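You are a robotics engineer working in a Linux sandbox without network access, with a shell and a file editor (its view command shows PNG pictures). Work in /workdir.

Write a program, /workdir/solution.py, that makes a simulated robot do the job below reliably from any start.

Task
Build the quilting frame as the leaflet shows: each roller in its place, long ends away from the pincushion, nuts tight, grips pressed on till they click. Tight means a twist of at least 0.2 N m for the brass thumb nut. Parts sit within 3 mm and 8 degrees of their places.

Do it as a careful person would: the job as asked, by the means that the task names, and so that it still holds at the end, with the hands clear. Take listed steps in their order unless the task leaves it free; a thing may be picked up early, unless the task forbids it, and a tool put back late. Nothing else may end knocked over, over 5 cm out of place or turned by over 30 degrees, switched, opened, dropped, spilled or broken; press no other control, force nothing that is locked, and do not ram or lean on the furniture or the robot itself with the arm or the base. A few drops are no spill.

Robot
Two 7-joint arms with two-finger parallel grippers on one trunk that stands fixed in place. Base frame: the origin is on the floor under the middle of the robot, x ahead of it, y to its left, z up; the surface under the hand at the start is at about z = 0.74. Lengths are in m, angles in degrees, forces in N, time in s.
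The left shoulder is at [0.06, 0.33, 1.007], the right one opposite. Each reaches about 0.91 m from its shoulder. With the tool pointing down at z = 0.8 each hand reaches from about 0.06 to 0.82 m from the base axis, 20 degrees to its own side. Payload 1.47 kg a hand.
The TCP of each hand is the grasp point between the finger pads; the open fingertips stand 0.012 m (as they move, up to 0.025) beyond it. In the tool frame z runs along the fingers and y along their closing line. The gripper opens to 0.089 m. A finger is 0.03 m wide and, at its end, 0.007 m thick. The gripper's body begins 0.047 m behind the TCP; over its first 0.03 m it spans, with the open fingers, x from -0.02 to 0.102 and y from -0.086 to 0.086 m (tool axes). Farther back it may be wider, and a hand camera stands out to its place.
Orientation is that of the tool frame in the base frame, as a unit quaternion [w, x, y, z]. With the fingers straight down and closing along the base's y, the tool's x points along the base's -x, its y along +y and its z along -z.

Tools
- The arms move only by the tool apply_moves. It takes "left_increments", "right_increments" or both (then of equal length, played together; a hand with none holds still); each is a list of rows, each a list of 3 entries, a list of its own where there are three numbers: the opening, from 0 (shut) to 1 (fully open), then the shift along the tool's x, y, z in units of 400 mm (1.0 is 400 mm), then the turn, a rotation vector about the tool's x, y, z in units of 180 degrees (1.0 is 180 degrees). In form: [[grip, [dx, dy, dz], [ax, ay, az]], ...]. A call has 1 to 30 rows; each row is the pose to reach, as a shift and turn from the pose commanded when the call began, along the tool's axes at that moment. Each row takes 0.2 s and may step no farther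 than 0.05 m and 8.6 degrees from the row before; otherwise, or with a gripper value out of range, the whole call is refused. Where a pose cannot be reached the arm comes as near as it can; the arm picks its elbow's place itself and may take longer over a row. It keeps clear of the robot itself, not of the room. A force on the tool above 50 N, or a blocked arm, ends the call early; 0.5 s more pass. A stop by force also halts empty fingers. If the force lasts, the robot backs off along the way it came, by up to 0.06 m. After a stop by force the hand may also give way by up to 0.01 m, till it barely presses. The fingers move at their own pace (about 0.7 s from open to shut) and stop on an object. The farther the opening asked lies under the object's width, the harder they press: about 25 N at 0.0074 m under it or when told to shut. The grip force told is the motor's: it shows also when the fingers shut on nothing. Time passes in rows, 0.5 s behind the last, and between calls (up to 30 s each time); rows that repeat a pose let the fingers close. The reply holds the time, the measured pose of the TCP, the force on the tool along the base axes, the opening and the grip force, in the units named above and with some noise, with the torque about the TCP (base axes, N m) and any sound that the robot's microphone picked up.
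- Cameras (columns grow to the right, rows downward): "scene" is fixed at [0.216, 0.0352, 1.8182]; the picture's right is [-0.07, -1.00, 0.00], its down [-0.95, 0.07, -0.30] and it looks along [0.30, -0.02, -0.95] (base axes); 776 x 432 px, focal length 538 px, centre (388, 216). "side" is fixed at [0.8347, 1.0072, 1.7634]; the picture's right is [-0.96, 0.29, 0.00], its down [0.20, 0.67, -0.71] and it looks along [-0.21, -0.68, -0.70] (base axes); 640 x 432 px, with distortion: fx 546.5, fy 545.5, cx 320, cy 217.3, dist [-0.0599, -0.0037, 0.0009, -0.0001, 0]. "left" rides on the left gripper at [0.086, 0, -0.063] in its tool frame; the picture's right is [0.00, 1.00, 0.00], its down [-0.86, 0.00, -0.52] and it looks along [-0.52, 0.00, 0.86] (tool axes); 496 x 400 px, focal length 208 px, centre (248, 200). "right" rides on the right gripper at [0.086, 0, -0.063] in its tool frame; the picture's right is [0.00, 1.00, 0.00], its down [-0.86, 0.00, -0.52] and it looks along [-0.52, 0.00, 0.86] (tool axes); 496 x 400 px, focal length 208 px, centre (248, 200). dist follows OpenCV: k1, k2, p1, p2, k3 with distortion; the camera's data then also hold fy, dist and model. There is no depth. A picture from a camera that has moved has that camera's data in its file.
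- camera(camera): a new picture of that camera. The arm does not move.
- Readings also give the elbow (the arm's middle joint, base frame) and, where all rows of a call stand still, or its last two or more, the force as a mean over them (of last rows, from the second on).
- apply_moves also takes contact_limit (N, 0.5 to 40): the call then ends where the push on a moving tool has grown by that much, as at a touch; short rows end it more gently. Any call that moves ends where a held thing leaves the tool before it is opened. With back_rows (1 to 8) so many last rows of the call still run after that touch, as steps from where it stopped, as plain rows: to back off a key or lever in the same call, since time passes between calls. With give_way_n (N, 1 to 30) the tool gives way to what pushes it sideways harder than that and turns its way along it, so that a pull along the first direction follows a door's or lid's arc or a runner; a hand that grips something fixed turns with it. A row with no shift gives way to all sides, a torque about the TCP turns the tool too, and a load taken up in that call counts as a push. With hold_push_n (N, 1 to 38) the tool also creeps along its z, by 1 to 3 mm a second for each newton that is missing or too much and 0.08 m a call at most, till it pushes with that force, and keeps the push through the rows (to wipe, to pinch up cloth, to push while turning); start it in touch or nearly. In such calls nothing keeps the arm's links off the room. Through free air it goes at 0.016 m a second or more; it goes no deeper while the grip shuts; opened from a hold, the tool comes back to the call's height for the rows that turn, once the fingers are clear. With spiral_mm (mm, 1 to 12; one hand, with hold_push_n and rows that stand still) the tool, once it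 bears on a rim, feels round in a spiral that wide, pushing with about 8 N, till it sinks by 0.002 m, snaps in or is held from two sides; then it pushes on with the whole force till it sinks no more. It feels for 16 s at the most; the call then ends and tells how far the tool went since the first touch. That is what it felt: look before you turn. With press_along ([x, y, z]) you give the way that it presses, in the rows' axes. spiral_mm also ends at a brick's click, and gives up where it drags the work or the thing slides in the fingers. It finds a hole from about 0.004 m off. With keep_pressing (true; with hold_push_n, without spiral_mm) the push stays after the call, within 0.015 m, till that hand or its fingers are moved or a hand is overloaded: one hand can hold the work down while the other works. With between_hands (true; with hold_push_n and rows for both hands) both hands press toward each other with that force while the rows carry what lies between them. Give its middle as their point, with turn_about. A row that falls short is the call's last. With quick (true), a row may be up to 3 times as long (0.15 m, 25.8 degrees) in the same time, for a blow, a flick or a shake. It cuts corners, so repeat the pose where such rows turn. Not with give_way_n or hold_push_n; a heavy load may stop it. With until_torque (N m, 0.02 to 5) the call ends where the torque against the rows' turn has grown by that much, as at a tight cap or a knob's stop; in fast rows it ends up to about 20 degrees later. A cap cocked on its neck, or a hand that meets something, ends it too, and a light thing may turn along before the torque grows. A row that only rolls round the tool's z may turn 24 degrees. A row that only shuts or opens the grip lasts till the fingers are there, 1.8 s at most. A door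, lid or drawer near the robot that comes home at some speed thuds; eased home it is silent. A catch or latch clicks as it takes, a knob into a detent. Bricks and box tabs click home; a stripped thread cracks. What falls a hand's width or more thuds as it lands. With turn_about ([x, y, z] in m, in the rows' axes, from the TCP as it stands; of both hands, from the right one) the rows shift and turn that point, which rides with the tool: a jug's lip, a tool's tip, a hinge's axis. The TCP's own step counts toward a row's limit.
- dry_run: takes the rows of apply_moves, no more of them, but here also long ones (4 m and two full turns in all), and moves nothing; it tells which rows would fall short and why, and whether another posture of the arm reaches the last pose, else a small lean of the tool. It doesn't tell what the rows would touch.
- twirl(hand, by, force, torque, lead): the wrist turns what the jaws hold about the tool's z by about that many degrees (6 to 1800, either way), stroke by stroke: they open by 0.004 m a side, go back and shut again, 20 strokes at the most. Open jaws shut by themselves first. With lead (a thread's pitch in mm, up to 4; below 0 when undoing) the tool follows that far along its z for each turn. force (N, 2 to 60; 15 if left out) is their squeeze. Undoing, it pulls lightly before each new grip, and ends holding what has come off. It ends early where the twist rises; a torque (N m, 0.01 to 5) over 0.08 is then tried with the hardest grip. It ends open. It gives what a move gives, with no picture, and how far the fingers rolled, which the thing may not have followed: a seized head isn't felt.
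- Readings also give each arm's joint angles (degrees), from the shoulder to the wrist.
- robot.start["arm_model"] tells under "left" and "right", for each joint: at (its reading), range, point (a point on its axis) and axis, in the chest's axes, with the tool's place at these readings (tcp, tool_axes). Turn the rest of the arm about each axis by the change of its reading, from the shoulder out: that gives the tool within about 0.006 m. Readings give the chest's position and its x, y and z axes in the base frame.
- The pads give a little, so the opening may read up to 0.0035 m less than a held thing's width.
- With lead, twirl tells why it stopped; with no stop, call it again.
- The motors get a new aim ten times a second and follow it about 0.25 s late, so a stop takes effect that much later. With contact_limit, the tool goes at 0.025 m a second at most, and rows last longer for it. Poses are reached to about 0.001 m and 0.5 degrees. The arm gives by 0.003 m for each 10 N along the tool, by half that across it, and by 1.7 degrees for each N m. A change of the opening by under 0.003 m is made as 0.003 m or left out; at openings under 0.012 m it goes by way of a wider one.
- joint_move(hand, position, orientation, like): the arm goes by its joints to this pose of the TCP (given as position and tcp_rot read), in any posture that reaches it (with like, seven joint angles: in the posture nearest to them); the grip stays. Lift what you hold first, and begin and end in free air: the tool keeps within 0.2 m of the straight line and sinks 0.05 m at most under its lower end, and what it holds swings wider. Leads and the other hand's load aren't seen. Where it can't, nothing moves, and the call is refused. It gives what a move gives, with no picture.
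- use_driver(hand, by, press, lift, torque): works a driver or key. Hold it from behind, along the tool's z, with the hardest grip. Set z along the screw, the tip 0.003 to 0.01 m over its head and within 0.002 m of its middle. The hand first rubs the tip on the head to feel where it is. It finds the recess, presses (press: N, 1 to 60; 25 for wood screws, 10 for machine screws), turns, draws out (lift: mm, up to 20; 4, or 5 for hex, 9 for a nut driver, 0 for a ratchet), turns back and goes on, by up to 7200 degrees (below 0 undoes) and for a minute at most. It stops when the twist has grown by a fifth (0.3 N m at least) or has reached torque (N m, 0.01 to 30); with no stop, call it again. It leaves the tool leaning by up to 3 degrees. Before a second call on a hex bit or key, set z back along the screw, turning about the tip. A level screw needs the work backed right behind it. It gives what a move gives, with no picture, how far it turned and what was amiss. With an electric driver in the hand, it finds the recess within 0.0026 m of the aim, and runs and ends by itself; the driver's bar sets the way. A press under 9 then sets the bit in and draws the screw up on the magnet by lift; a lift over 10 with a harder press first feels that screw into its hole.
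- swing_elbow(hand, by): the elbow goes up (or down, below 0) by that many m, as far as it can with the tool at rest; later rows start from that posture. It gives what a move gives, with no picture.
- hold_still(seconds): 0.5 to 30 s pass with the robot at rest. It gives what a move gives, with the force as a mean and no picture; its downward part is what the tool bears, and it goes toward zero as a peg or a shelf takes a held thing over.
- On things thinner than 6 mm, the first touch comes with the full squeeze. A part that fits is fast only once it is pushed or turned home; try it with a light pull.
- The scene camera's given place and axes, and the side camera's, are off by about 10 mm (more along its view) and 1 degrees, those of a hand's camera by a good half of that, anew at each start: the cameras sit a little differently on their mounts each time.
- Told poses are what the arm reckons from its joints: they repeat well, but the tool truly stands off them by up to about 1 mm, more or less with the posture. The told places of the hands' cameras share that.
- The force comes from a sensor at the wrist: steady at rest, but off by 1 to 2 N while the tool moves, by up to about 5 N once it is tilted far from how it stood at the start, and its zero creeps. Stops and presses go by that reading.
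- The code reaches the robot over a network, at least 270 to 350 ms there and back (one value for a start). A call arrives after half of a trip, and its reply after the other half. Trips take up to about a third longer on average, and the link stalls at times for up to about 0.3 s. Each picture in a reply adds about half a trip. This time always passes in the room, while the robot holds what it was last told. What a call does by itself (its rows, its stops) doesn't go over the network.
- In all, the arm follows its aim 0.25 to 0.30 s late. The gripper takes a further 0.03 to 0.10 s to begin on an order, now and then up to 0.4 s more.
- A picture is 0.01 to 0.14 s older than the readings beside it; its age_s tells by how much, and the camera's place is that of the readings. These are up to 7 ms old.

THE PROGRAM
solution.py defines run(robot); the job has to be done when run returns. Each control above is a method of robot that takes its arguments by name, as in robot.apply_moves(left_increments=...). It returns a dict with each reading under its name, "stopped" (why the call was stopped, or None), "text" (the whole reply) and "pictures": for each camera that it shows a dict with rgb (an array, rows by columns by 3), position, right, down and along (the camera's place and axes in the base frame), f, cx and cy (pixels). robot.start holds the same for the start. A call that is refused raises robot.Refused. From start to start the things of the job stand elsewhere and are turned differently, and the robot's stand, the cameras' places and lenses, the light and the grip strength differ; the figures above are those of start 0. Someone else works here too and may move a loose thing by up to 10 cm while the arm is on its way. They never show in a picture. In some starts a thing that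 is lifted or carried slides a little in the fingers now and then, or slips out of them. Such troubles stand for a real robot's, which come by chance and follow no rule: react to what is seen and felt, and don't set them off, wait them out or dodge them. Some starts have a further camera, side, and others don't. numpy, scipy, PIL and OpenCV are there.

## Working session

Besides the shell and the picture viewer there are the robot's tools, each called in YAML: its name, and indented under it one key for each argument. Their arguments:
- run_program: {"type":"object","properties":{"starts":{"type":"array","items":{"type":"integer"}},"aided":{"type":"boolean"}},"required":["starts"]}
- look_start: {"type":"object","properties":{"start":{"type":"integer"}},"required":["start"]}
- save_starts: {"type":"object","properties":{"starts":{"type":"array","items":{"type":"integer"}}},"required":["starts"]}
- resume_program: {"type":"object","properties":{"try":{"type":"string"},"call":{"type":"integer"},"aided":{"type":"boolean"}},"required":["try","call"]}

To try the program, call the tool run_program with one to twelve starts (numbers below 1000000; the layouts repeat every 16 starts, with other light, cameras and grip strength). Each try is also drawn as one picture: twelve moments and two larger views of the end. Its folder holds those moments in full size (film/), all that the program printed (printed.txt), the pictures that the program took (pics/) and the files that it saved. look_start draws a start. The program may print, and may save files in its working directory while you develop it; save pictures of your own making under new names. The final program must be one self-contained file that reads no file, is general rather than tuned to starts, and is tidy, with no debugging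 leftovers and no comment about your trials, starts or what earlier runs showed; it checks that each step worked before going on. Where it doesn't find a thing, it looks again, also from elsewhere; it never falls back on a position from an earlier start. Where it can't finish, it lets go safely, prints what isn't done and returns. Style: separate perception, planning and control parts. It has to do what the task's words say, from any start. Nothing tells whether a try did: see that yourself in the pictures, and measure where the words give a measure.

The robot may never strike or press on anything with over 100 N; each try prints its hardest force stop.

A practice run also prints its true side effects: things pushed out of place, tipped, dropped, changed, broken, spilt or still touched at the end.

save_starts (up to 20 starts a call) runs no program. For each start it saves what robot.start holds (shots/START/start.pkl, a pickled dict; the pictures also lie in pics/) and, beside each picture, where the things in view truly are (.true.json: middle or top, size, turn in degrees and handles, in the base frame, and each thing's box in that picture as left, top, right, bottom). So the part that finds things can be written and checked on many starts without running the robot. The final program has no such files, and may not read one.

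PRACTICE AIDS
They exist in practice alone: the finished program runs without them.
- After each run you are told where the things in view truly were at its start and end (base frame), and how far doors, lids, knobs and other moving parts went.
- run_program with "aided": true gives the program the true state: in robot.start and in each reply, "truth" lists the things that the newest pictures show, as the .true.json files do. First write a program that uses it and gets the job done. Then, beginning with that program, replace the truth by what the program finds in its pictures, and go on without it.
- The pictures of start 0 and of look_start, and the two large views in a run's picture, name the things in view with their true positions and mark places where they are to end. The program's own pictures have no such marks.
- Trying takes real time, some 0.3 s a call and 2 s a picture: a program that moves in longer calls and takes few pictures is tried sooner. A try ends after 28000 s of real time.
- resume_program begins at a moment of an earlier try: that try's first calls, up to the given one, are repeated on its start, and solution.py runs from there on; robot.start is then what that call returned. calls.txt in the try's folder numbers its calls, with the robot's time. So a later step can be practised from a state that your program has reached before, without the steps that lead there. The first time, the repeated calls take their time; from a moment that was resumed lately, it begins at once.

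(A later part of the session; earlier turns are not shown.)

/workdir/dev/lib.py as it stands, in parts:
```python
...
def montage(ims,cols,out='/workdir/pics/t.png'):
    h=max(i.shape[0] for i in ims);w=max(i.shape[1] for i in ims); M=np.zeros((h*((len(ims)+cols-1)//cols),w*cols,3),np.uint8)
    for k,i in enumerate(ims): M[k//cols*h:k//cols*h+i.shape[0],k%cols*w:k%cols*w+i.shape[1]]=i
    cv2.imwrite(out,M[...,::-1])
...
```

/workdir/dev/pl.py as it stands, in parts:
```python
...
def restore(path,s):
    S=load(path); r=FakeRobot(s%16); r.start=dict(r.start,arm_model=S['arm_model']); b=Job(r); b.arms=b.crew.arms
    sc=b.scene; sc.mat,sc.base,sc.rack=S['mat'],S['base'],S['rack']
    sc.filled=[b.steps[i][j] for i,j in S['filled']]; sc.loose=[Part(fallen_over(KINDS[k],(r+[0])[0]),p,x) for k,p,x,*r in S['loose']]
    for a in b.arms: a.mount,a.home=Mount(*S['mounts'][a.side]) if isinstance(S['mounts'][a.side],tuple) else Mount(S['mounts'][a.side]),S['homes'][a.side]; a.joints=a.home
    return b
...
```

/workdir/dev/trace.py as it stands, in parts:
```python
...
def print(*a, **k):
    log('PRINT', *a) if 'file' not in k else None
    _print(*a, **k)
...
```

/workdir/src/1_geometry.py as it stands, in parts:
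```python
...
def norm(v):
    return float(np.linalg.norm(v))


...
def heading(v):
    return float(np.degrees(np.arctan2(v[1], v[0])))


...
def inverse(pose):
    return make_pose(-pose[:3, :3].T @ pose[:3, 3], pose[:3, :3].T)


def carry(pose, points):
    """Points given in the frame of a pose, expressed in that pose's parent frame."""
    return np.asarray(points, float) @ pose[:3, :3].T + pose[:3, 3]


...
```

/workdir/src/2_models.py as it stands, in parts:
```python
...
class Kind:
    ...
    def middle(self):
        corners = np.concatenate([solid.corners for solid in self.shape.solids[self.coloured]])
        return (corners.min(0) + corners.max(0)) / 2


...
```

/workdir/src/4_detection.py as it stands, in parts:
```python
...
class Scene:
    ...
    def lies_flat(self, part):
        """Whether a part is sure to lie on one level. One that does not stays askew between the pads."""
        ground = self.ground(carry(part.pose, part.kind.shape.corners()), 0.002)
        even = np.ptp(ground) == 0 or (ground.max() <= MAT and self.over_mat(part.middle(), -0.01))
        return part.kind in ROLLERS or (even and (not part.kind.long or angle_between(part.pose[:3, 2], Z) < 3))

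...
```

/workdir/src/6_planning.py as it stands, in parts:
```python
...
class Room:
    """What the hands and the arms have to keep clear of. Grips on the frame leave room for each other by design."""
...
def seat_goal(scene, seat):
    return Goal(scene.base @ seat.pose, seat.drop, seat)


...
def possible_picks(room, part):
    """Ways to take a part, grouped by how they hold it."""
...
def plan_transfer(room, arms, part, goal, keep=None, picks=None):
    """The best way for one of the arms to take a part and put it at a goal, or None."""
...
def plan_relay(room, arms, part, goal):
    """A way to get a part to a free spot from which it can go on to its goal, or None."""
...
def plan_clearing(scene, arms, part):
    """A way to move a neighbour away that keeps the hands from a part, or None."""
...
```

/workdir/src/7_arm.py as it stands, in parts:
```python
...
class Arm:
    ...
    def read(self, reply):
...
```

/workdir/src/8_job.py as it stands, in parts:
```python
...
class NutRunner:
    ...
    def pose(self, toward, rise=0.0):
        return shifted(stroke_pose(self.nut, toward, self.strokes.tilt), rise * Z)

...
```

```bash
cd /workdir; cat dev/t1.py dev/pl.py dev/trace.py dev/lg.sh; ls runs/026_start159 | head -50; grep PRINT runs/026_start159/log.txt; grep PRINT runs/026_start132/log.txt; ls runs/026_start159/s*.pkl runs/026_start132/s*.pkl
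```

```text
exec(open('/workdir/dev/pl.py').read())
def why(run,n,s,near):
    b=restore(f'/workdir/runs/{run}/s{n:04d}.pkl',s); sc=b.scene
    part=min(sc.loose,key=lambda p:norm(p.middle()[:2]-np.array(near)/1000)); room=Room(sc,part)
    picks=possible_picks(room,part); print(run,n,part.kind.name,part.middle(),'flat',sc.lies_flat(part),'picks',len(picks),[round(min(v.cost for v in g),1) for g in picks[:6]])
    print('   near:',[(p.kind.name,round(norm(p.middle()-part.middle())*1000)) for p in sc.loose if p is not part and norm(p.middle()-part.middle())<0.09],'base-local',carry(inverse(sc.base),part.middle()))
    seats=[x for ss in b.steps for x in ss if x.kind is part.kind.upright]; goal=seat_goal(sc,seats[0])
    for f in (lambda:plan_transfer(room,b.arms,part,goal),lambda:plan_relay(room,b.arms,part,goal),lambda:plan_clearing(sc,b.arms,part)):
        t0=time.time(); tr=f(); print('   ',tr and (tr.part.kind.name,tr.arm.side,round(tr.cost,1)),round(time.time()-t0,1))
    return b,part
why('020_start900039',36,900039,(597,-118)); why('020_start900039',376,900039,(565,400)); why('020_start900057',33,900057,(504,279)); why('020_start900057',62,900057,(612,411)); why('020_start900092',268,900092,(430,410))
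b,part=why('020_start45',256,45,(425,256))
tr=plan_next(b.scene,b.arms,b.steps[4]); print(tr.part.middle(),tr.goal.seat,d(tr.pick),d(tr.place),tr.cost)
arm=b.arms[1]; tr=plan_transfer(Room(b.scene,part),[arm],part,seat_goal(b.scene,b.steps[4][0])); b.scene.loose.remove(part); arm.held=Part(part.kind,tr.pick.hold); arm.pose=tr.pick.tool; arm.joints=tr.pick.joints
print(len(plan_lift(Room(b.scene),arm))); t0=time.time(); g,v=plan_put_away(Room(b.scene),arm,[]); print(g.pose[:3,3],g.drop,d(v),v.raised,time.time()-t0)
exec(open('/workdir/dev/plan.py').read().rsplit("if __name__",1)[0])
def restore(path,s):
    S=load(path); r=FakeRobot(s%16); r.start=dict(r.start,arm_model=S['arm_model']); b=Job(r); b.arms=b.crew.arms
    sc=b.scene; sc.mat,sc.base,sc.rack=S['mat'],S['base'],S['rack']
    sc.filled=[b.steps[i][j] for i,j in S['filled']]; sc.loose=[Part(fallen_over(KINDS[k],(r+[0])[0]),p,x) for k,p,x,*r in S['loose']]
    for a in b.arms: a.mount,a.home=Mount(*S['mounts'][a.side]) if isinstance(S['mounts'][a.side],tuple) else Mount(S['mounts'][a.side]),S['homes'][a.side]; a.joints=a.home
    return b
def pic(run,n,b):
    f=glob.glob(f'{run}/p{n:04d}_*.pkl')[0]; side=f[:-4].split('_')[-1]; P=load(f)
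    return View(P,[a for a in b.arms if a.side==side][0].mount,P['opening'],side)


import traceback as _tb
_ROBOT = []
def _d(v): return f"h{heading(np.cross(v.tool[:3,1],-Z)):.0f} t{tilt_of(v.tool):.0f} c{v.cost:.1f} up{v.raised*1000:.1f}"
def _mm(p): return (np.asarray(p) * 1000).round(1).tolist()
def _truth(name, near):
    c = [t for t in (_ROBOT[0].truth or []) if name in t['name']]
    if not c: return ''
    t = min(c, key=lambda t: norm(np.array(t['centre']) - near))
    return f" TRUTH-mine {_mm(np.array(t['centre']) - near)} tilt {t.get('tilt')} yaw {t.get('yaw')}"
def _wrap(cls, name, after=None, before=None):
    f = getattr(cls, name) if cls else globals()[name]
    def g(*a, **k):
        if before: log(before(*a, **k))
        t0 = _tm.process_time()
        r = f(*a, **k)
        if after: log(after(r, *a, **k), f'cpu{_tm.process_time() - t0:.1f}' if _tm.process_time() - t0 > 1.5 else '')
        return r
    setattr(cls, name, g) if cls else globals().__setitem__(name, g)
def _part(p): return f"{p.kind.name}{_roll(p.kind) or ''} {_mm(p.middle())} tilt{angle_between(p.pose[:3,2],Z):.0f} s{p.score:.2f}"
_JOB = []
def _roll(k): return round(norm(turn_vector(k.fallen[1][:3, :3]))) if k.fallen else 0
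def _save():
    b = _JOB[0]; n = _ROBOT[0].n; arms = b.crew.arms
    _pk.dump(dict(mat=b.scene.mat, base=b.scene.base, rack=b.scene.rack, mounts={a.side: (a.mount.pose, a.mount.on_hand, a.mount.in_room) for a in arms}, homes={a.side: a.home for a in arms},
                  filled=[(i, j) for i, seats in enumerate(b.steps) for j, s in enumerate(seats) if s in b.scene.filled], tight=[b.steps[4].index(s) for s in b.tight],
                  loose=[(KINDS.index(p.kind.upright), p.pose, p.score, _roll(p.kind)) for p in b.scene.loose], arm_model=_ROBOT[0].start['arm_model']), open(f's{n:04d}.pkl', 'wb'))
    return f'STATE {n}'
_wrap(Job, 'build', before=lambda b: _JOB.append(b) or 'BUILD')
_wrap(Scout, 'survey', lambda r, b: f"SURVEY base {_mm(b.scene.base[:3,3])} {heading(b.scene.base[:3,0]):.1f} missing { {k.name: b.scene.missing(k) for k in KINDS if b.scene.missing(k)} } mounts {[(_mm(a.mount.pose[:3,3] - DESIGN_MOUNT[:3,3]), _mm(a.mount.on_hand), _mm(a.mount.in_room)) for a in b.crew.arms]}")
_wrap(None, 'plan_next', lambda r, *a: 'CHOOSE None' if r is None else f"CHOOSE {_part(r.part)} {'seat' + str(_mm(r.goal.seat.pose[:2,3])) if r.goal.seat else 'RELAY'} {r.arm.side} {_d(r.pick)} > {_d(r.place)}", lambda *a: _save())
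_wrap(Porter, 'take', lambda r, b, tr: f" TOOK {_part(tr.part)} place {_d(r)}")
_wrap(Fitter, 'aim', lambda r, b, arm, seat: f" AIM {_mm(r[:3,3])} base {_mm(b.scene.base[:2,3])} {heading(b.scene.base[:3,0]):.2f} seat-base {_mm(carry(r @ arm.held.pose, arm.held.kind.middle) - carry(b.scene.base @ seat.pose, arm.held.kind.middle))}")
_wrap(None, 'held_pose', lambda r, view, held: f" HELD shift {_mm(carry(r, held.kind.middle) - carry(held.pose, held.kind.middle))} turn {turn_vector(r[:3,:3] @ held.pose[:3,:3].T).round(1)}")
_wrap(Fitter, 'feel_in', lambda r, arm, tool, *a: f" FELT offset(tool) {_mm(tool[:3,:3].T @ (r[:3,3] - tool[:3,3]))} n={_ROBOT[0].n}")
Fitter.feel_in = staticmethod(Fitter.feel_in)
_wrap(Scene, 'height_over_seat', lambda r, sc, view, seat: f" HEIGHT {seat.kind.name} {None if r is None else round(r * 1000, 1)}" + _truth(seat.kind.name.split()[-1], carry(sc.base @ seat.pose, seat.kind.shape.middle())))
_wrap(None, 'locate_nut', lambda r, views, guess, hs: f" NUT {_mm(r)} {'(not seen)' if r is guess else ''}" + _truth('nut', r + 0.0075 * Z))
_wrap(None, 'plan_strokes', lambda r, *a: f"STROKES {r and (r.arm.side, r.tilt, int(r.first), int(r.last))}", lambda *a: _save())
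_wrap(NutRunner, 'run', lambda r, b: f" TIGHT" + _truth('nut', b.nut + 0.0075 * Z))
_wrap(Examination, 'best', lambda r, e, yaw, known=None: f"  EXAM {e.kind.name} at {_mm(e.point)} -> {r and _part(r)}" + (_truth(e.kind.name.split()[-1], r.middle()) if r else ''))
_wrap(Porter, 'hand_over', before=lambda b, arm, g: f"HANDOVER {arm.side} {_mm(g.tool[:3,3])} c{g.cost:.1f}")
_wrap(Porter, 'put_away', before=lambda b, arm: f"PUT AWAY {arm.side} {arm.held.kind.name}")
_wrap(Crew, 'look_at', before=lambda b, point, *a, **k: f" LOOK {_mm(point)}")
_print = print
def print(*a, **k):
    log('PRINT', *a) if 'file' not in k else None
    _print(*a, **k)
_run = run
def run(robot):
    _ROBOT.append(Proxy(robot))
    try:
        if 'arm_model' not in robot.start: return _resume(_ROBOT[0])
        _run(_ROBOT[0])
    except Exception:
        log(_tb.format_exc()); _print(_tb.format_exc()[-600:])
    log('END cpu', _tm.process_time())
def _resume(robot):
    cfg = open('/workdir/dev/resume.txt').read().split()
    S = _pk.load(open(cfg[0], 'rb')); robot.n = int(cfg[0][-8:-4])
    robot.start = dict(robot.start, arm_model=S['arm_model'])
    if 'left_position' not in robot.start: robot.start = dict(robot.hold_still(seconds=0.5), arm_model=S['arm_model'])
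    def survey(scout):
        b = _JOB[0]; sc = b.scene; sc.mat, sc.base, sc.rack = S['mat'], S['base'], S['rack']
        sc.filled = [b.steps[i][j] for i, j in S['filled']]; sc.loose = [Part(fallen_over(KINDS[k], r), p, s) for k, p, s, r in S['loose']]
        b.tight = [b.steps[4][j] for j in S['tight']]
        for a in b.crew.arms: a.mount, a.home, a.asked_opening = Mount(*S['mounts'][a.side]) if isinstance(S['mounts'][a.side], tuple) else Mount(S['mounts'][a.side]), S['homes'][a.side], a.opening
    Scout.survey = survey
    exec(' '.join(cfg[1:]), globals())
    _run(robot)
    log('END cpu', _tm.process_time())
#!/bin/bash
sed -e 's/stopped in row \([0-9]*\) ([a-z]* hand): /r\1 /' -e 's/; the commanded pose.*//' -e 's/the force on the tool changed by as much as was asked/touch/' -e "s/'contact_limit'/cl/" -e "s/, /,/g" -e "s/'//g" "$@"
calls.txt
film
film.png
log.txt
p0002_left.pkl
p0005_right.pkl
p0008_left.pkl
p0011_left.pkl
p0015_right.pkl
p0018_right.pkl
p0022_left.pkl
p0024_left.pkl
p0031_left.pkl
p0038_left.pkl
p0042_left.pkl
p0044_left.pkl
p0051_left.pkl
p0060_left.pkl
p0065_right.pkl
p0067_right.pkl
p0074_right.pkl
p0084_right.pkl
p0089_left.pkl
p0091_left.pkl
p0097_left.pkl
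p0105_left.pkl
p0107_left.pkl
p0110_left.pkl
p0113_left.pkl
p0115_left.pkl
p0122_left.pkl
p0130_left.pkl
p0134_left.pkl
p0136_left.pkl
p0143_left.pkl
p0151_left.pkl
p0156_right.pkl
p0158_right.pkl
p0166_right.pkl
p0170_left.pkl
p0174_right.pkl
p0177_right.pkl
p0181_left.pkl
p0183_left.pkl
p0186_left.pkl
p0189_left.pkl
p0192_left.pkl
p0196_right.pkl
p0199_right.pkl
p0203_left.pkl
PRINT Setback: a leg is not where it was.
PRINT Setback: the cheek slipped out of the right hand.
PRINT Setback: no cheek can be taken.
PRINT Setback: no cheek can be taken.
PRINT Setback: no cheek can be taken.
PRINT Setback: no cheek can be taken.
PRINT Not done: a cheek is not on, a blue roller is not on, a white roller is not on, a green roller is not on, a bar is not on, a bar is not on, a nut is not on, a nut is not on, a nut is not on, a nut is not on, a grip is not on, a grip is not on, a grip is not on, a pincushion is not on, a nut is not tight, a nut is not tight, a nut is not tight, a nut is not tight.
PRINT Setback: a leg is not where it was.
PRINT Setback: the nut slipped out of the left hand.
PRINT Setback: the nut slipped out of the left hand.
PRINT Setback: a nut lies otherwise than it seemed.
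PRINT Setback: no nut can be taken.
PRINT Setback: no nut can be taken.
PRINT Setback: no nut can be taken.
PRINT Setback: no nut can be taken.
PRINT Not done: a nut is not on, a grip is not on, a grip is not on, a grip is not on, a pincushion is not on, a nut is not tight, a nut is not tight, a nut is not tight, a nut is not tight.
runs/026_start132/s0018.pkl
runs/026_start132/s0027.pkl
runs/026_start132/s0046.pkl
runs/026_start132/s0067.pkl
runs/026_start132/s0087.pkl
runs/026_start132/s0110.pkl
runs/026_start132/s0131.pkl
runs/026_start132/s0152.pkl
runs/026_start132/s0175.pkl
runs/026_start132/s0197.pkl
runs/026_start132/s0201.pkl
runs/026_start132/s0222.pkl
runs/026_start132/s0243.pkl
runs/026_start132/s0259.pkl
runs/026_start132/s0280.pkl
runs/026_start132/s0300.pkl
runs/026_start132/s0314.pkl
runs/026_start132/s0333.pkl
runs/026_start132/s0349.pkl
runs/026_start132/s0366.pkl
runs/026_start132/s0381.pkl
runs/026_start132/s0410.pkl
runs/026_start132/s0425.pkl
runs/026_start132/s0433.pkl
runs/026_start132/s0436.pkl
runs/026_start132/s0437.pkl
runs/026_start132/s0450.pkl
runs/026_start132/s0451.pkl
runs/026_start132/s0454.pkl
runs/026_start132/s0455.pkl
runs/026_start132/s0457.pkl
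runs/026_start159/s0018.pkl
runs/026_start159/s0038.pkl
runs/026_start159/s0060.pkl
runs/026_start159/s0084.pkl
runs/026_start159/s0101.pkl
runs/026_start159/s0110.pkl
runs/026_start159/s0130.pkl
runs/026_start159/s0151.pkl
runs/026_start159/s0166.pkl
runs/026_start159/s0183.pkl
runs/026_start159/s0184.pkl
runs/026_start159/s0189.pkl
runs/026_start159/s0190.pkl
runs/026_start159/s0199.pkl
runs/026_start159/s0200.pkl
runs/026_start159/s0205.pkl
```

```bash
cd /workdir; grep -v '^  #' runs/026_start159/log.txt | tail -60 | cut -c1-200
```

```text
  EXAM cheek at [603.8, 371.4, 763.0] -> None 
 LOOK [586.7, -1.7, 746.0]
  EXAM cheek at [606.8, 71.4, 763.0] -> None 
  EXAM cheek at [597.8, -156.6, 763.0] -> cheek90 [596.2, -174.5, 755.4] tilt0 s0.76 TRUTH-mine [-0.2, -0.5, 0.6] tilt 90 yaw 151.0 
  EXAM grip at [429.8, -78.6, 756.2] -> grip [428.1, -83.6, 756.2] tilt0 s0.31 
  EXAM grip at [609.8, 473.4, 756.2] -> grip [613.2, 465.1, 761.6] tilt90 s0.32 
  EXAM grip at [519.8, 473.4, 756.2] -> grip [524.9, 464.4, 761.6] tilt90 s0.36 
  EXAM grip at [609.8, 413.4, 756.2] -> grip [611.9, 411.0, 761.6] tilt90 s0.38 
STATE 189
CHOOSE None 
PRINT Setback: no cheek can be taken.
STATE 190
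CHOOSE None 
 LOOK [587.0, 258.3, 746.0]
  EXAM white roller at [777.8, 239.4, 767.0] -> white roller [781.3, 234.0, 761.0] tilt0 s0.51 TRUTH-mine [-214.3, 135.0, 6.0] tilt 90 yaw 90.0 
  EXAM white roller at [642.8, 218.4, 767.0] -> None 
  EXAM white roller at [786.8, 338.4, 767.0] -> white roller [790.0, 338.9, 761.0] tilt0 s0.46 TRUTH-mine [-223.0, 30.1, 6.0] tilt 90 yaw 90.0 
  EXAM white roller at [543.8, 218.4, 767.0] -> None 
  EXAM cheek at [432.8, 416.4, 763.0] -> None 
  EXAM cheek at [603.8, 287.4, 763.0] -> None 
  EXAM cheek at [756.8, 269.4, 763.0] -> None 
  EXAM cheek at [522.8, 44.4, 763.0] -> None 
  EXAM grip at [519.8, 407.4, 756.2] -> grip [522.7, 407.2, 761.6] tilt90 s0.55 
 LOOK [586.7, -1.7, 746.0]
  EXAM white roller at [780.8, 290.4, 767.0] -> white roller [786.0, 291.2, 761.0] tilt0 s0.53 TRUTH-mine [-219.0, 77.8, 6.0] tilt 90 yaw 90.0 
  EXAM white roller at [756.8, 47.4, 767.0] -> white roller [742.2, 59.8, 798.1] tilt2 s0.40 TRUTH-mine [-175.2, 309.2, -31.1] tilt 90 yaw 90.0 
  EXAM cheek at [432.8, 416.4, 763.0] -> None 
  EXAM cheek at [603.8, -12.6, 763.0] -> None 
  EXAM cheek at [603.8, 287.4, 763.0] -> None 
  EXAM cheek at [603.8, 287.4, 763.0] -> None 
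 LOOK [396.7, -1.4, 746.0]
  EXAM white roller at [780.8, 290.4, 767.0] -> white roller [786.0, 291.2, 761.0] tilt0 s0.53 TRUTH-mine [-219.0, 77.8, 6.0] tilt 90 yaw 90.0 
  EXAM white roller at [756.8, 47.4, 767.0] -> white roller [742.2, 60.1, 798.0] tilt2 s0.40 TRUTH-mine [-175.2, 308.9, -31.0] tilt 90 yaw 90.0 
  EXAM white roller at [588.8, -189.6, 767.0] -> None 
  EXAM cheek at [591.8, -162.6, 763.0] -> cheek90 [595.0, -174.7, 756.1] tilt0 s0.61 TRUTH-mine [1.0, -0.3, -0.1] tilt 90 yaw 151.0 
STATE 199
CHOOSE None cpu1.5
PRINT Setback: no cheek can be taken.
STATE 200
CHOOSE None 
 LOOK [587.0, 258.3, 746.0]
  EXAM white roller at [615.8, 218.4, 767.0] -> None 
  EXAM white roller at [786.8, 296.4, 767.0] -> white roller [788.5, 290.8, 761.0] tilt0 s0.46 TRUTH-mine [-221.5, 78.2, 6.0] tilt 90 yaw 90.0 
  EXAM white roller at [555.8, 374.4, 767.0] -> white roller [560.2, 377.8, 766.9] tilt0 s0.44 TRUTH-mine [6.8, -8.8, 0.1] tilt 90 yaw 90.0 
  EXAM white roller at [516.8, 218.4, 767.0] -> None 
  EXAM cheek at [759.8, 272.4, 763.0] -> None 
  EXAM cheek at [771.8, 374.4, 763.0] -> None 
  EXAM cheek at [561.8, 71.4, 763.0] -> None 
  EXAM cheek at [645.8, 71.4, 763.0] -> None 
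 LOOK [586.7, -1.7, 746.0]
  EXAM white roller at [615.8, 218.4, 767.0] -> None 
  EXAM white roller at [597.8, -192.6, 767.0] -> None 
  EXAM white roller at [786.8, 296.4, 767.0] -> white roller [788.5, 290.8, 761.0] tilt0 s0.46 TRUTH-mine [-221.5, 78.2, 6.0] tilt 90 yaw 90.0 
  EXAM white roller at [555.8, 374.4, 767.0] -> white roller [560.2, 377.8, 766.9] tilt0 s0.44 TRUTH-mine [6.8, -8.8, 0.1] tilt 90 yaw 90.0 
  EXAM cheek at [594.8, -159.6, 763.0] -> cheek90 [595.9, -176.3, 755.5] tilt0 s0.92 TRUTH-mine [0.1, 1.3, 0.5] tilt 90 yaw 151.0 
STATE 205
CHOOSE None cpu1.5
PRINT Setback: no cheek can be taken.
PRINT Not done: a cheek is not on, a blue roller is not on, a white roller is not on, a green roller is not on, a bar is not on, a bar is not on, a nut is not on, a nut is not on, a nut is not on, a n
END cpu 68.402909805
```

```bash
cd /workdir; grep -v '^  #' runs/026_start132/log.txt | tail -75 | cut -c1-200
```

```text
 TOOK nut [466.7, 113.8, 747.4] tilt0 s0.81 place h165 t10 c1.5 up0.2 
 HELD shift [-0.3, 0.0, -0.0] turn [-0.  0. -0.] 
STATE 381
CHOOSE nut [556.2, 67.7, 753.6] tilt0 s0.00 seat[140.0, 78.2] right h-15 t30 c2.8 up0.5 > h30 t30 c1.4 up0.0 
  EXAM nut at [556.2, 67.6, 753.5] -> None 
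  EXAM nut at [652.2, 349.6, 753.5] -> nut [657.1, 344.9, 757.0] tilt44 s0.38 TRUTH-mine [-28.1, -126.9, 108.0] tilt 0 yaw -7.0 
  EXAM nut at [628.2, 226.6, 753.5] -> None 
  EXAM nut at [478.2, -130.4, 753.5] -> None 
  EXAM nut at [556.2, 67.7, 753.6] -> nut [556.9, 68.0, 753.1] tilt0 s0.78 TRUTH-mine [37.1, 5.0, -0.1] tilt 180 yaw 27.0 
 TOOK nut [556.9, 68.0, 753.1] tilt0 s0.00 place h30 t30 c1.4 up0.0 cpu1.6
 HELD shift [-0.2, 0.2, 0.0] turn [0. 0. 0.] 
 AIM [783.0, -3.8, 881.7] base [706.7, 137.2] -90.15 seat-base [-0.3, -0.2, -0.0] 
 FELT offset(tool) [1.0, -0.0, 0.6] n=399 
 HEIGHT nut 4.9 TRUTH-mine [0.4, 221.0, 5.5] tilt 0 yaw 156.0 
 LOOK [556.2, 67.7, 746.0]
  EXAM nut at [589.2, 70.6, 753.5] -> nut [594.3, 71.7, 753.5] tilt0 s0.51 TRUTH-mine [-0.3, 1.3, -0.5] tilt 180 yaw 27.0 
  EXAM nut at [634.2, -10.4, 753.5] -> None 
  EXAM nut at [634.2, 226.6, 753.5] -> None 
  EXAM nut at [469.2, -148.4, 753.5] -> None 
 LOOK [556.2, 67.7, 746.0]
  EXAM nut at [589.2, 70.6, 753.5] -> nut [594.3, 72.0, 753.4] tilt0 s0.57 TRUTH-mine [-0.3, 1.0, -0.4] tilt 180 yaw 27.0 
  EXAM grip at [577.2, 262.6, 756.2] -> grip [578.4, 271.5, 756.1] tilt0 s0.57 
STATE 410
CHOOSE pincushion [564.1, 2.3, 769.2] tilt0 s0.84 RELAY left h-165 t-14 c1.0 up0.0 > h-0 t-14 c0.6 up0.0 
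  EXAM pincushion at [564.1, 2.3, 769.2] -> pincushion [565.1, 3.3, 769.9] tilt0 s0.81 TRUTH-mine [-1.1, -0.3, -4.9] tilt 0 yaw -90.0 
 TOOK pincushion [565.1, 3.3, 769.9] tilt0 s0.84 place h-0 t-14 c0.6 up0.0 
 HELD shift [0.0, 0.0, 0.0] turn [-0.  0.  0.] 
STATE 425
CHOOSE nut [594.3, 72.0, 753.4] tilt0 s0.57 seat[140.0, -78.2] right h0 t70 c12.5 up1.2 > h30 t70 c4.1 up0.0 
  EXAM nut at [594.3, 72.0, 753.4] -> nut [594.5, 72.3, 753.2] tilt180 s0.60 TRUTH-mine [-0.5, 0.7, -0.2] tilt 180 yaw 27.0 
PRINT Setback: a nut lies otherwise than it seemed.
STATE 433
CHOOSE None 
 LOOK [686.3, 257.6, 746.0]
  EXAM nut at [595.2, 73.6, 753.5] -> nut [594.5, 73.4, 753.4] tilt180 s0.75 TRUTH-mine [-0.5, -0.4, -0.4] tilt 180 yaw 27.0 
STATE 436
CHOOSE None 
PRINT Setback: no nut can be taken.
STATE 437
CHOOSE None 
 LOOK [686.3, 257.6, 746.0]
  EXAM nut at [880.2, 181.6, 753.5] -> nut [885.1, 183.5, 750.9] tilt44 s0.36 TRUTH-mine [-100.1, 34.5, 114.1] tilt 0 yaw 156.0 
  EXAM nut at [583.2, 271.6, 753.5] -> None 
  EXAM nut at [571.2, 178.6, 753.5] -> None 
 LOOK [686.1, -2.4, 746.0]
  EXAM nut at [595.2, 70.6, 753.5] -> nut [594.8, 72.3, 752.8] tilt180 s0.42 TRUTH-mine [-0.8, 0.7, 0.2] tilt 180 yaw 27.0 
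  EXAM nut at [880.2, -10.4, 753.5] -> nut [881.8, -12.8, 751.0] tilt44 s0.34 TRUTH-mine [-96.8, 230.8, 114.0] tilt 0 yaw 156.0 
  EXAM nut at [478.2, -7.4, 753.5] -> None 
  EXAM nut at [583.2, 271.6, 753.5] -> None 
 LOOK [496.3, 257.7, 746.0]
  EXAM nut at [595.2, 73.6, 753.5] -> nut [594.8, 72.4, 752.8] tilt180 s0.42 TRUTH-mine [-0.8, 0.6, 0.2] tilt 180 yaw 27.0 
  EXAM nut at [880.2, -10.4, 753.5] -> nut [881.6, -12.5, 751.0] tilt44 s0.30 TRUTH-mine [-96.6, 230.5, 114.0] tilt 0 yaw 156.0 
  EXAM nut at [466.2, -7.4, 753.5] -> None 
  EXAM grip at [580.2, 271.6, 756.2] -> grip [578.1, 272.0, 756.3] tilt0 s0.67 
 LOOK [496.1, -2.3, 746.0]
  EXAM nut at [595.2, 73.6, 753.5] -> nut [593.8, 73.0, 753.5] tilt180 s0.61 TRUTH-mine [0.2, -0.0, -0.5] tilt 180 yaw 27.0 
STATE 450
CHOOSE None 
PRINT Setback: no nut can be taken.
STATE 451
CHOOSE None 
 LOOK [686.3, 257.6, 746.0]
  EXAM nut at [595.2, 73.6, 753.5] -> nut [594.5, 73.4, 753.4] tilt180 s0.74 TRUTH-mine [-0.5, -0.4, -0.4] tilt 180 yaw 27.0 
STATE 454
CHOOSE None 
PRINT Setback: no nut can be taken.
STATE 455
CHOOSE None 
 LOOK [686.3, 257.6, 746.0]
  EXAM nut at [592.2, 73.6, 753.5] -> nut [593.3, 72.3, 753.4] tilt180 s0.73 TRUTH-mine [0.7, 0.7, -0.4] tilt 180 yaw 27.0 
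STATE 457
CHOOSE None 
PRINT Setback: no nut can be taken.
PRINT Not done: a nut is not on, a grip is not on, a grip is not on, a grip is not on, a pincushion is not on, a nut is not tight, a nut is not tight, a nut is not tight, a nut is not tight.
END cpu 72.385870941
```

```bash
cd /workdir; cat > dev/t1.py <<'E'
exec(open('/workdir/dev/pl.py').read())
def why(run,n,s,near):
    b=restore(f'/workdir/runs/{run}/s{n:04d}.pkl',s); sc=b.scene
    part=min(sc.loose,key=lambda p:norm(p.middle()[:2]-np.array(near)/1000)); room=Room(sc,part)
    picks=possible_picks(room,part); print(run,n,part.kind.name,part.middle(),'flat',sc.lies_flat(part),'picks',len(picks),[round(min(v.cost for v in g),1) for g in picks[:6]])
    print('   near:',[(p.kind.name,(p.middle()*1000).round(),round(heading(p.pose[:3,0])),round(norm(p.middle()-part.middle())*1000)) for p in sc.loose if p is not part and norm(p.middle()-part.middle())<0.15],'base-local',carry(inverse(sc.base),part.middle()))
    seats=[x for ss in b.steps for x in ss if x.kind is part.kind.upright and x not in sc.filled]; goal=seat_goal(sc,seats[0])
    for f in (lambda:plan_transfer(room,b.arms,part,goal),lambda:plan_relay(room,b.arms,part,goal),lambda:plan_clearing(sc,b.arms,part)):
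        t0=time.time(); tr=f(); print('   ',tr and (tr.part.kind.name,tr.arm.side,round(tr.cost,1)),round(time.time()-t0,1))
    return b,part
if __name__=='__main__':
    why('026_start159',189,159,(596,-175)); why('026_start159',205,159,(596,-175)); why('026_start132',436,132,(594,73))
E
python3 dev/t1.py
```

```text
026_start159 189 cheek [ 0.596 -0.175  0.755] flat True picks 0 []
   near: [('bar', array([ 599., -203.,  752.]), 0, 29), ('bar', array([ 549., -294.,  757.]), 21, 129)] base-local [ 0.314 -0.011  0.009]
    None 0.1
    None 0.1
    None 1.3
026_start159 205 cheek [ 0.596 -0.176  0.756] flat True picks 0 []
   near: [('bar', array([ 599., -203.,  752.]), 0, 27), ('bar', array([ 549., -294.,  757.]), 21, 127)] base-local [ 0.314 -0.012  0.01 ]
    None 0.1
    None 0.1
    None 1.5
026_start132 436 nut [0.595 0.073 0.753] flat True picks 0 []
   near: [] base-local [ 0.064 -0.112  0.007]
    None 0.3
    None 0.3
    None 0.0
```

```bash
cd /workdir; ls runs/026_start159/pics | tail -12; ls runs/026_start132/pics | tail -12; cat dev/lib.py
```

```text
226_left.json
226_left.png
230_left.json
230_left.png
234_right.json
234_right.png
237_right.json
237_right.png
242_left.json
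242_left.png
244_left.json
244_left.png
492_left.json
492_left.png
497_left.json
497_left.png
500_left.json
500_left.png
504_right.json
504_right.png
508_left.json
508_left.png
511_left.json
511_left.png
import glob,pickle,sys,time
exec(''.join(open(f).read() for f in sorted(glob.glob('/workdir/src/[1-9]*.py'))))
np.set_printoptions(precision=3,suppress=True,linewidth=170)
def load(p): return pickle.load(open(p,'rb'))
def draw(view,items,sc=3,crop=None,col=(0,255,0)):
    im=cv2.resize(view.rgb.astype(np.uint8),None,fx=sc,fy=sc,interpolation=cv2.INTER_CUBIC); allp=[]
    for sh,pose in items:
        p,t=visible_edges(view,sh,pose); uv=(view.project(p)+0.5)*sc-0.5; allp.append(uv)
        for u in uv: cv2.circle(im,tuple(np.round(u*8).astype(int)),5,col,-1,cv2.LINE_AA,3)
    if crop:
        c=(view.project(carry(items[0][1],items[0][0].middle()))*sc).astype(int); im=cv2.copyMakeBorder(im,crop,crop,crop,crop,0); c=np.clip(c,0,[496*sc,400*sc])
        im=im[c[1]:c[1]+2*crop,c[0]:c[0]+2*crop]
    return im
def montage(ims,cols,out='/workdir/pics/t.png'):
    h=max(i.shape[0] for i in ims);w=max(i.shape[1] for i in ims); M=np.zeros((h*((len(ims)+cols-1)//cols),w*cols,3),np.uint8)
    for k,i in enumerate(ims): M[k//cols*h:k//cols*h+i.shape[0],k%cols*w:k%cols*w+i.shape[1]]=i
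    cv2.imwrite(out,M[...,::-1])
def mount_vec(m): return np.r_[(m[:3,3]-DESIGN_MOUNT[:3,3])*1000,turn_vector(DESIGN_MOUNT[:3,:3].T@m[:3,:3])]
```

```bash
cd /workdir; python3 -c "
exec(open('dev/lib.py').read())
ims=[cv2.resize(cv2.imread(f)[...,::-1],None,fx=1.6,fy=1.6) for f in ('runs/026_start159/pics/237_right.png','runs/026_start159/pics/244_left.png','runs/026_start132/pics/504_right.png','runs/026_start132/pics/500_left.png')]
montage(ims,2)"
```

```text
(no output)
```

View /workdir/pics/t.png

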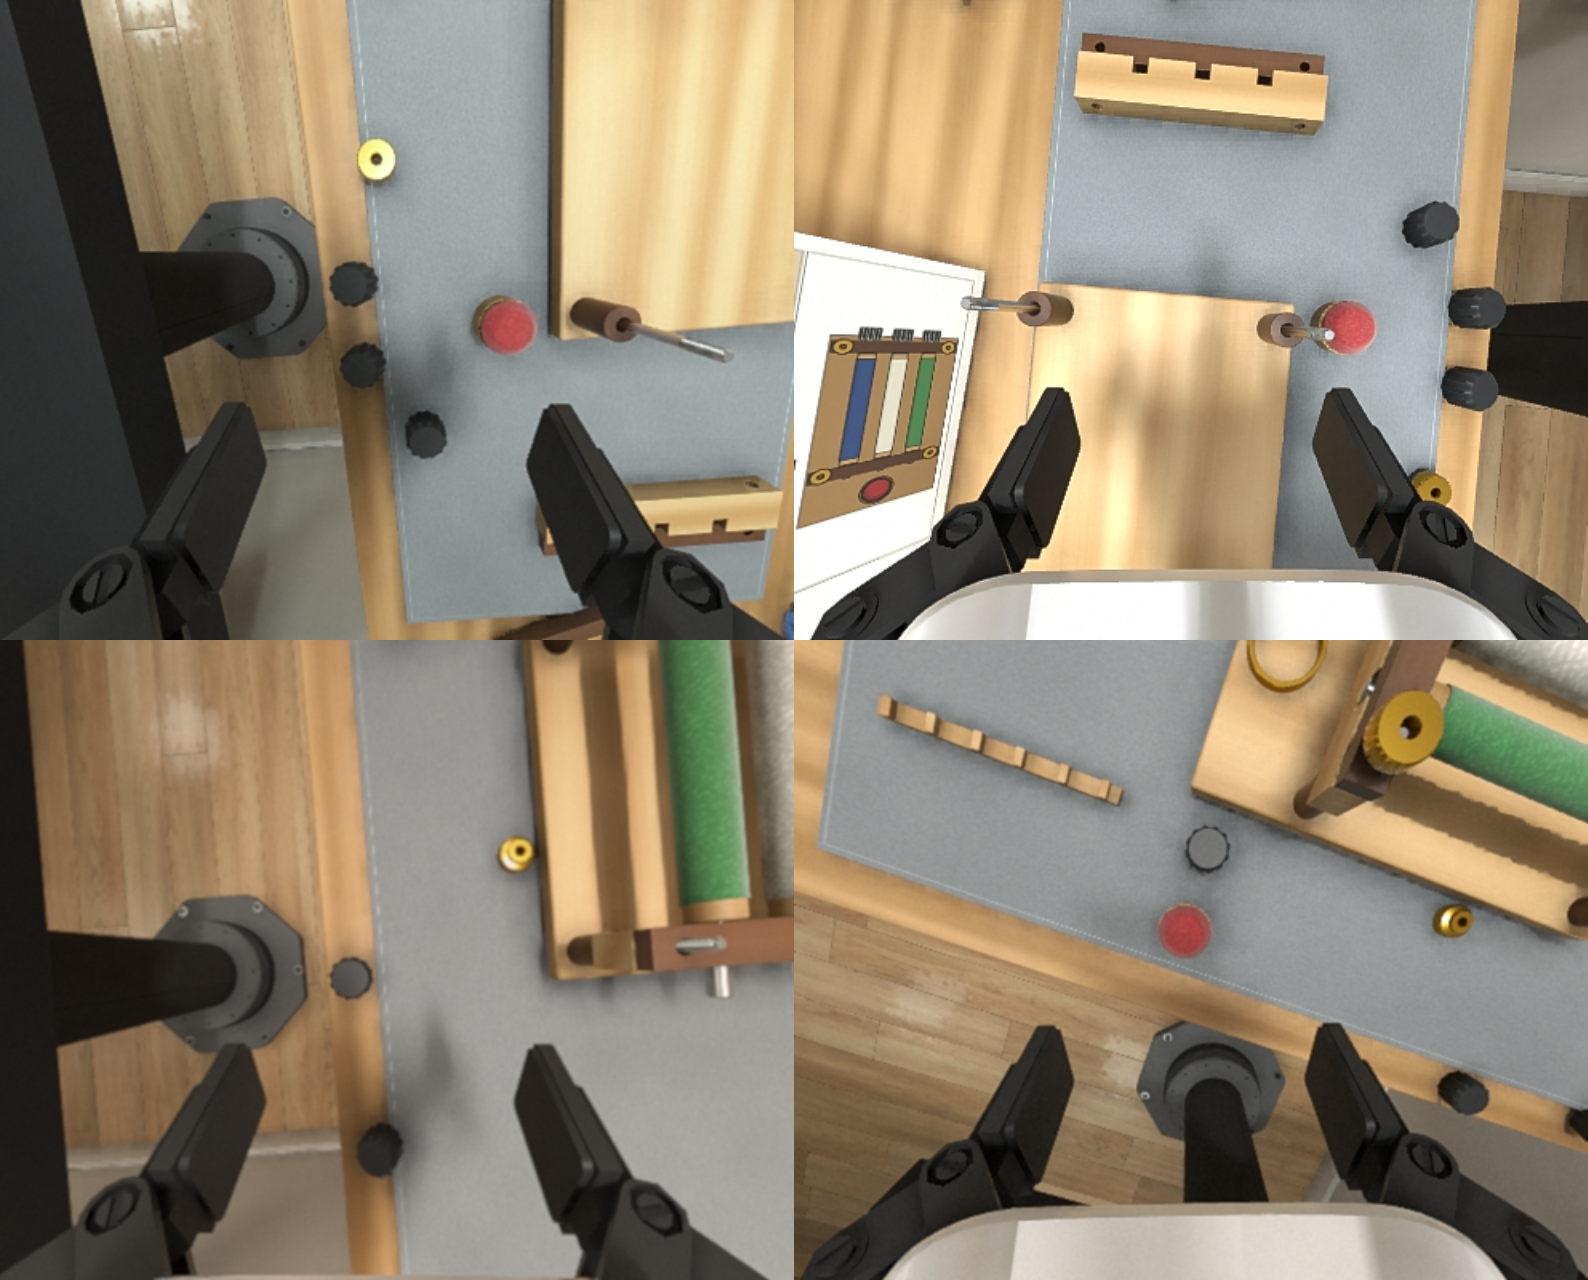

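```bash
cd /workdir; nproc; cat dev/plan.py | head -40; sed -n 1,120p src/1_geometry.py
```

```text
2
exec(open('/workdir/dev/det.py').read().split("if __name__")[0])
class FakeRobot:
    Refused=Exception
    def __init__(s,st): s.start=load(f'/workdir/shots/{st}/start.pkl')
def scene_for(s):
    M=load('dev/mounts.pkl'); run=f'runs/005_start{s}'
    V={n:View(load(f'{run}/{n}.pkl'),M[run,'left' if 'left' in n else 'right'],0.0888,n[:4]) for n in ('left0','right0','leftc0','leftc1','leftc2','rightc0','rightc1','left1','right1')}
    sc=Scene(); sc.find_mat([V['left0'],V['right0']]); sc.find_base([V['left0'],V['right0']]); sc.find_parts(list(V.values())); return sc
def d(v): return f"h{heading(np.cross(v.tool[:3,1],-Z)):.0f} t{tilt_of(v.tool):.0f} c{v.cost:.1f}"
def dry(sc,s):
    B=Crew(FakeRobot(s),sc); B.steps=leaflet_steps(); out=[]
    for arm in B.arms[::-1]: arm.home=plan_home(Room(sc),arm); arm.joints=arm.home
    for seats in B.steps:
        n=0
        while (op:=[x for x in seats if x not in sc.filled]) and n<9:
            t0=time.time(); n+=1
            tr=plan_next(sc,B.arms,op)
            if tr is None: out.append(f'FAIL {op[0].kind.name}'); sc.filled.append(op[0]); continue
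            part,goal=tr.part,tr.goal
            arm=tr.arm; r1=Room(sc).route(arm,tr.pick.joints); arm.joints=tr.pick.joints; sc.loose.remove(part); arm.held=Part(part.kind,tr.pick.hold); r2=Room(sc).route(arm,tr.place.joints); arm.held=None; arm.joints=tr.place.joints
            r3=Room(sc).route(arm,arm.home); 
            extra=''
            if part.kind is GRIPS and goal.seat:
                arm.engaged=True; bs=plan_backstop(Room(sc),arm.other,sc.base@make_pose((ROLLER_X,goal.seat.pose[1,3],AXLE_Z))); arm.engaged=False; extra=f' bs{bs.cost:.1f}' if bs else ' NO BACKSTOP'
            arm.joints=arm.home
            routes=''.join(str(len(r)) if r else 'X' for r in (r1,r2,r3))
            out.append(f"{part.kind.name[:5]}{'' if goal.seat else ' RELAY'} {arm.side[0]} {d(tr.pick)} > {d(tr.place)}{'' if routes=='111' else ' R'+routes}{extra} {time.time()-t0:.0f}s")
            sc.filled.append(goal.seat) if goal.seat else sc.loose.append(Part(part.kind,goal.pose))
        if seats[0].kind is NUTS:
            for seat in seats:
                st=plan_strokes(Room(sc,seat),B.arms,carry(sc.base,seat.pose[:3,3])); out.append(f'strokes {st.arm.side[0]} t{st.tilt} {st.first}..{st.last}' if st else 'NO STROKES')
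    print(s,sc.base[:2,3].round(3),' | '.join(out),flush=True)
if __name__=='__main__':
    for s in map(int,sys.argv[1:]): dry(scene_for(s),s)
"""Builds the quilting frame: legs, cheeks, rollers, top bars, nuts, grips and pincushion.

The file has five parts: geometry, the models of the parts and the hand, perception (pictures to
poses), planning (poses to grasps and arm postures) and control (moves and the steps of the job).
Lengths are in metres, angles in degrees, and poses are 4 x 4 matrices in the robot's base frame.
"""
import contextlib
import functools
import itertools
from dataclasses import dataclass, field, replace

import cv2
import numpy as np
from scipy.spatial import KDTree
from scipy.spatial.transform import Rotation

cv2.setNumThreads(1)

# ======================================================================================
# Geometry
# ======================================================================================

X, Y, Z = np.eye(3)
ORIGIN = np.zeros(3)


def unit(v):
    v = np.asarray(v, float)
    return v / np.maximum(np.linalg.norm(v, axis=-1, keepdims=True), 1e-12)


def norm(v):
    return float(np.linalg.norm(v))


def turn(axis, degrees):
    """The rotation matrix of a turn about an axis."""
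    return cv2.Rodrigues(unit(axis) * np.radians(degrees))[0]


def turn_vector(rotation):
    return Rotation.from_matrix(rotation).as_rotvec(degrees=True)


def angle_between(a, b):
    return float(np.degrees(np.arccos(np.clip(unit(a) @ unit(b), -1, 1))))


def shortest_turn(a, b):
    """The smallest rotation that takes the direction a to b."""
    axis = np.cross(a, b)
    if norm(axis) < 1e-9:
        axis = np.cross(a, X if abs(unit(a)[0]) < 0.9 else Y)
    return turn(axis, angle_between(a, b))


def heading(v):
    return float(np.degrees(np.arctan2(v[1], v[0])))


def wrap(degrees):
    return (degrees + 180) % 360 - 180


def make_pose(position=(0, 0, 0), rotation=np.eye(3)):
    pose = np.eye(4)
    pose[:3, :3], pose[:3, 3] = rotation, position
    return pose


def inverse(pose):
    return make_pose(-pose[:3, :3].T @ pose[:3, 3], pose[:3, :3].T)


def carry(pose, points):
    """Points given in the frame of a pose, expressed in that pose's parent frame."""
    return np.asarray(points, float) @ pose[:3, :3].T + pose[:3, 3]


def shifted(pose, shift):
    return make_pose(pose[:3, 3] + shift, pose[:3, :3])


def turned(pose, rotation, about):
    return make_pose(about + rotation @ (pose[:3, 3] - about), rotation @ pose[:3, :3])


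def between(a, b, share):
    """The pose at a share of the straight way from a to b."""
    twist = turn_vector(b[:3, :3] @ a[:3, :3].T)
    return make_pose(a[:3, 3] + share * (b[:3, 3] - a[:3, 3]), turn(twist, share * norm(twist)) @ a[:3, :3])


def gap(a, b):
    """The distance and the angle between two poses."""
    return norm(a[:3, 3] - b[:3, 3]), norm(turn_vector(a[:3, :3].T @ b[:3, :3]))


def nearest_on_way(poses, point):
    """The pose on the straight pieces between poses that lies nearest to a point."""
    found = []
    for a, b in zip(poses, poses[1:]):
        piece = b[:3, 3] - a[:3, 3]
        found.append(between(a, b, np.clip((point - a[:3, 3]) @ piece / max(piece @ piece, 1e-12), 0, 1)))
    return min(found, key=lambda pose: norm(pose[:3, 3] - point))


class Solid:
    """A box, or a cylinder along one of the axes, between two corners."""

    def __init__(self, low, high, axis=None):
        self.centre = (np.array(low, float) + high) / 2
        self.half = np.abs(np.array(high, float) - low) / 2
        self.axis = axis
        self.across = [i for i in range(3) if i != axis]

    def hides(self, eye, points, skin=0.0004):
        """Whether the solid, less a thin skin, stands between the eye and each point."""
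        o, d, half = eye - self.centre, points - eye + 1e-12, self.half - skin
        slabs = np.sort([(-half - o) / d, (half - o) / d], axis=0)
```

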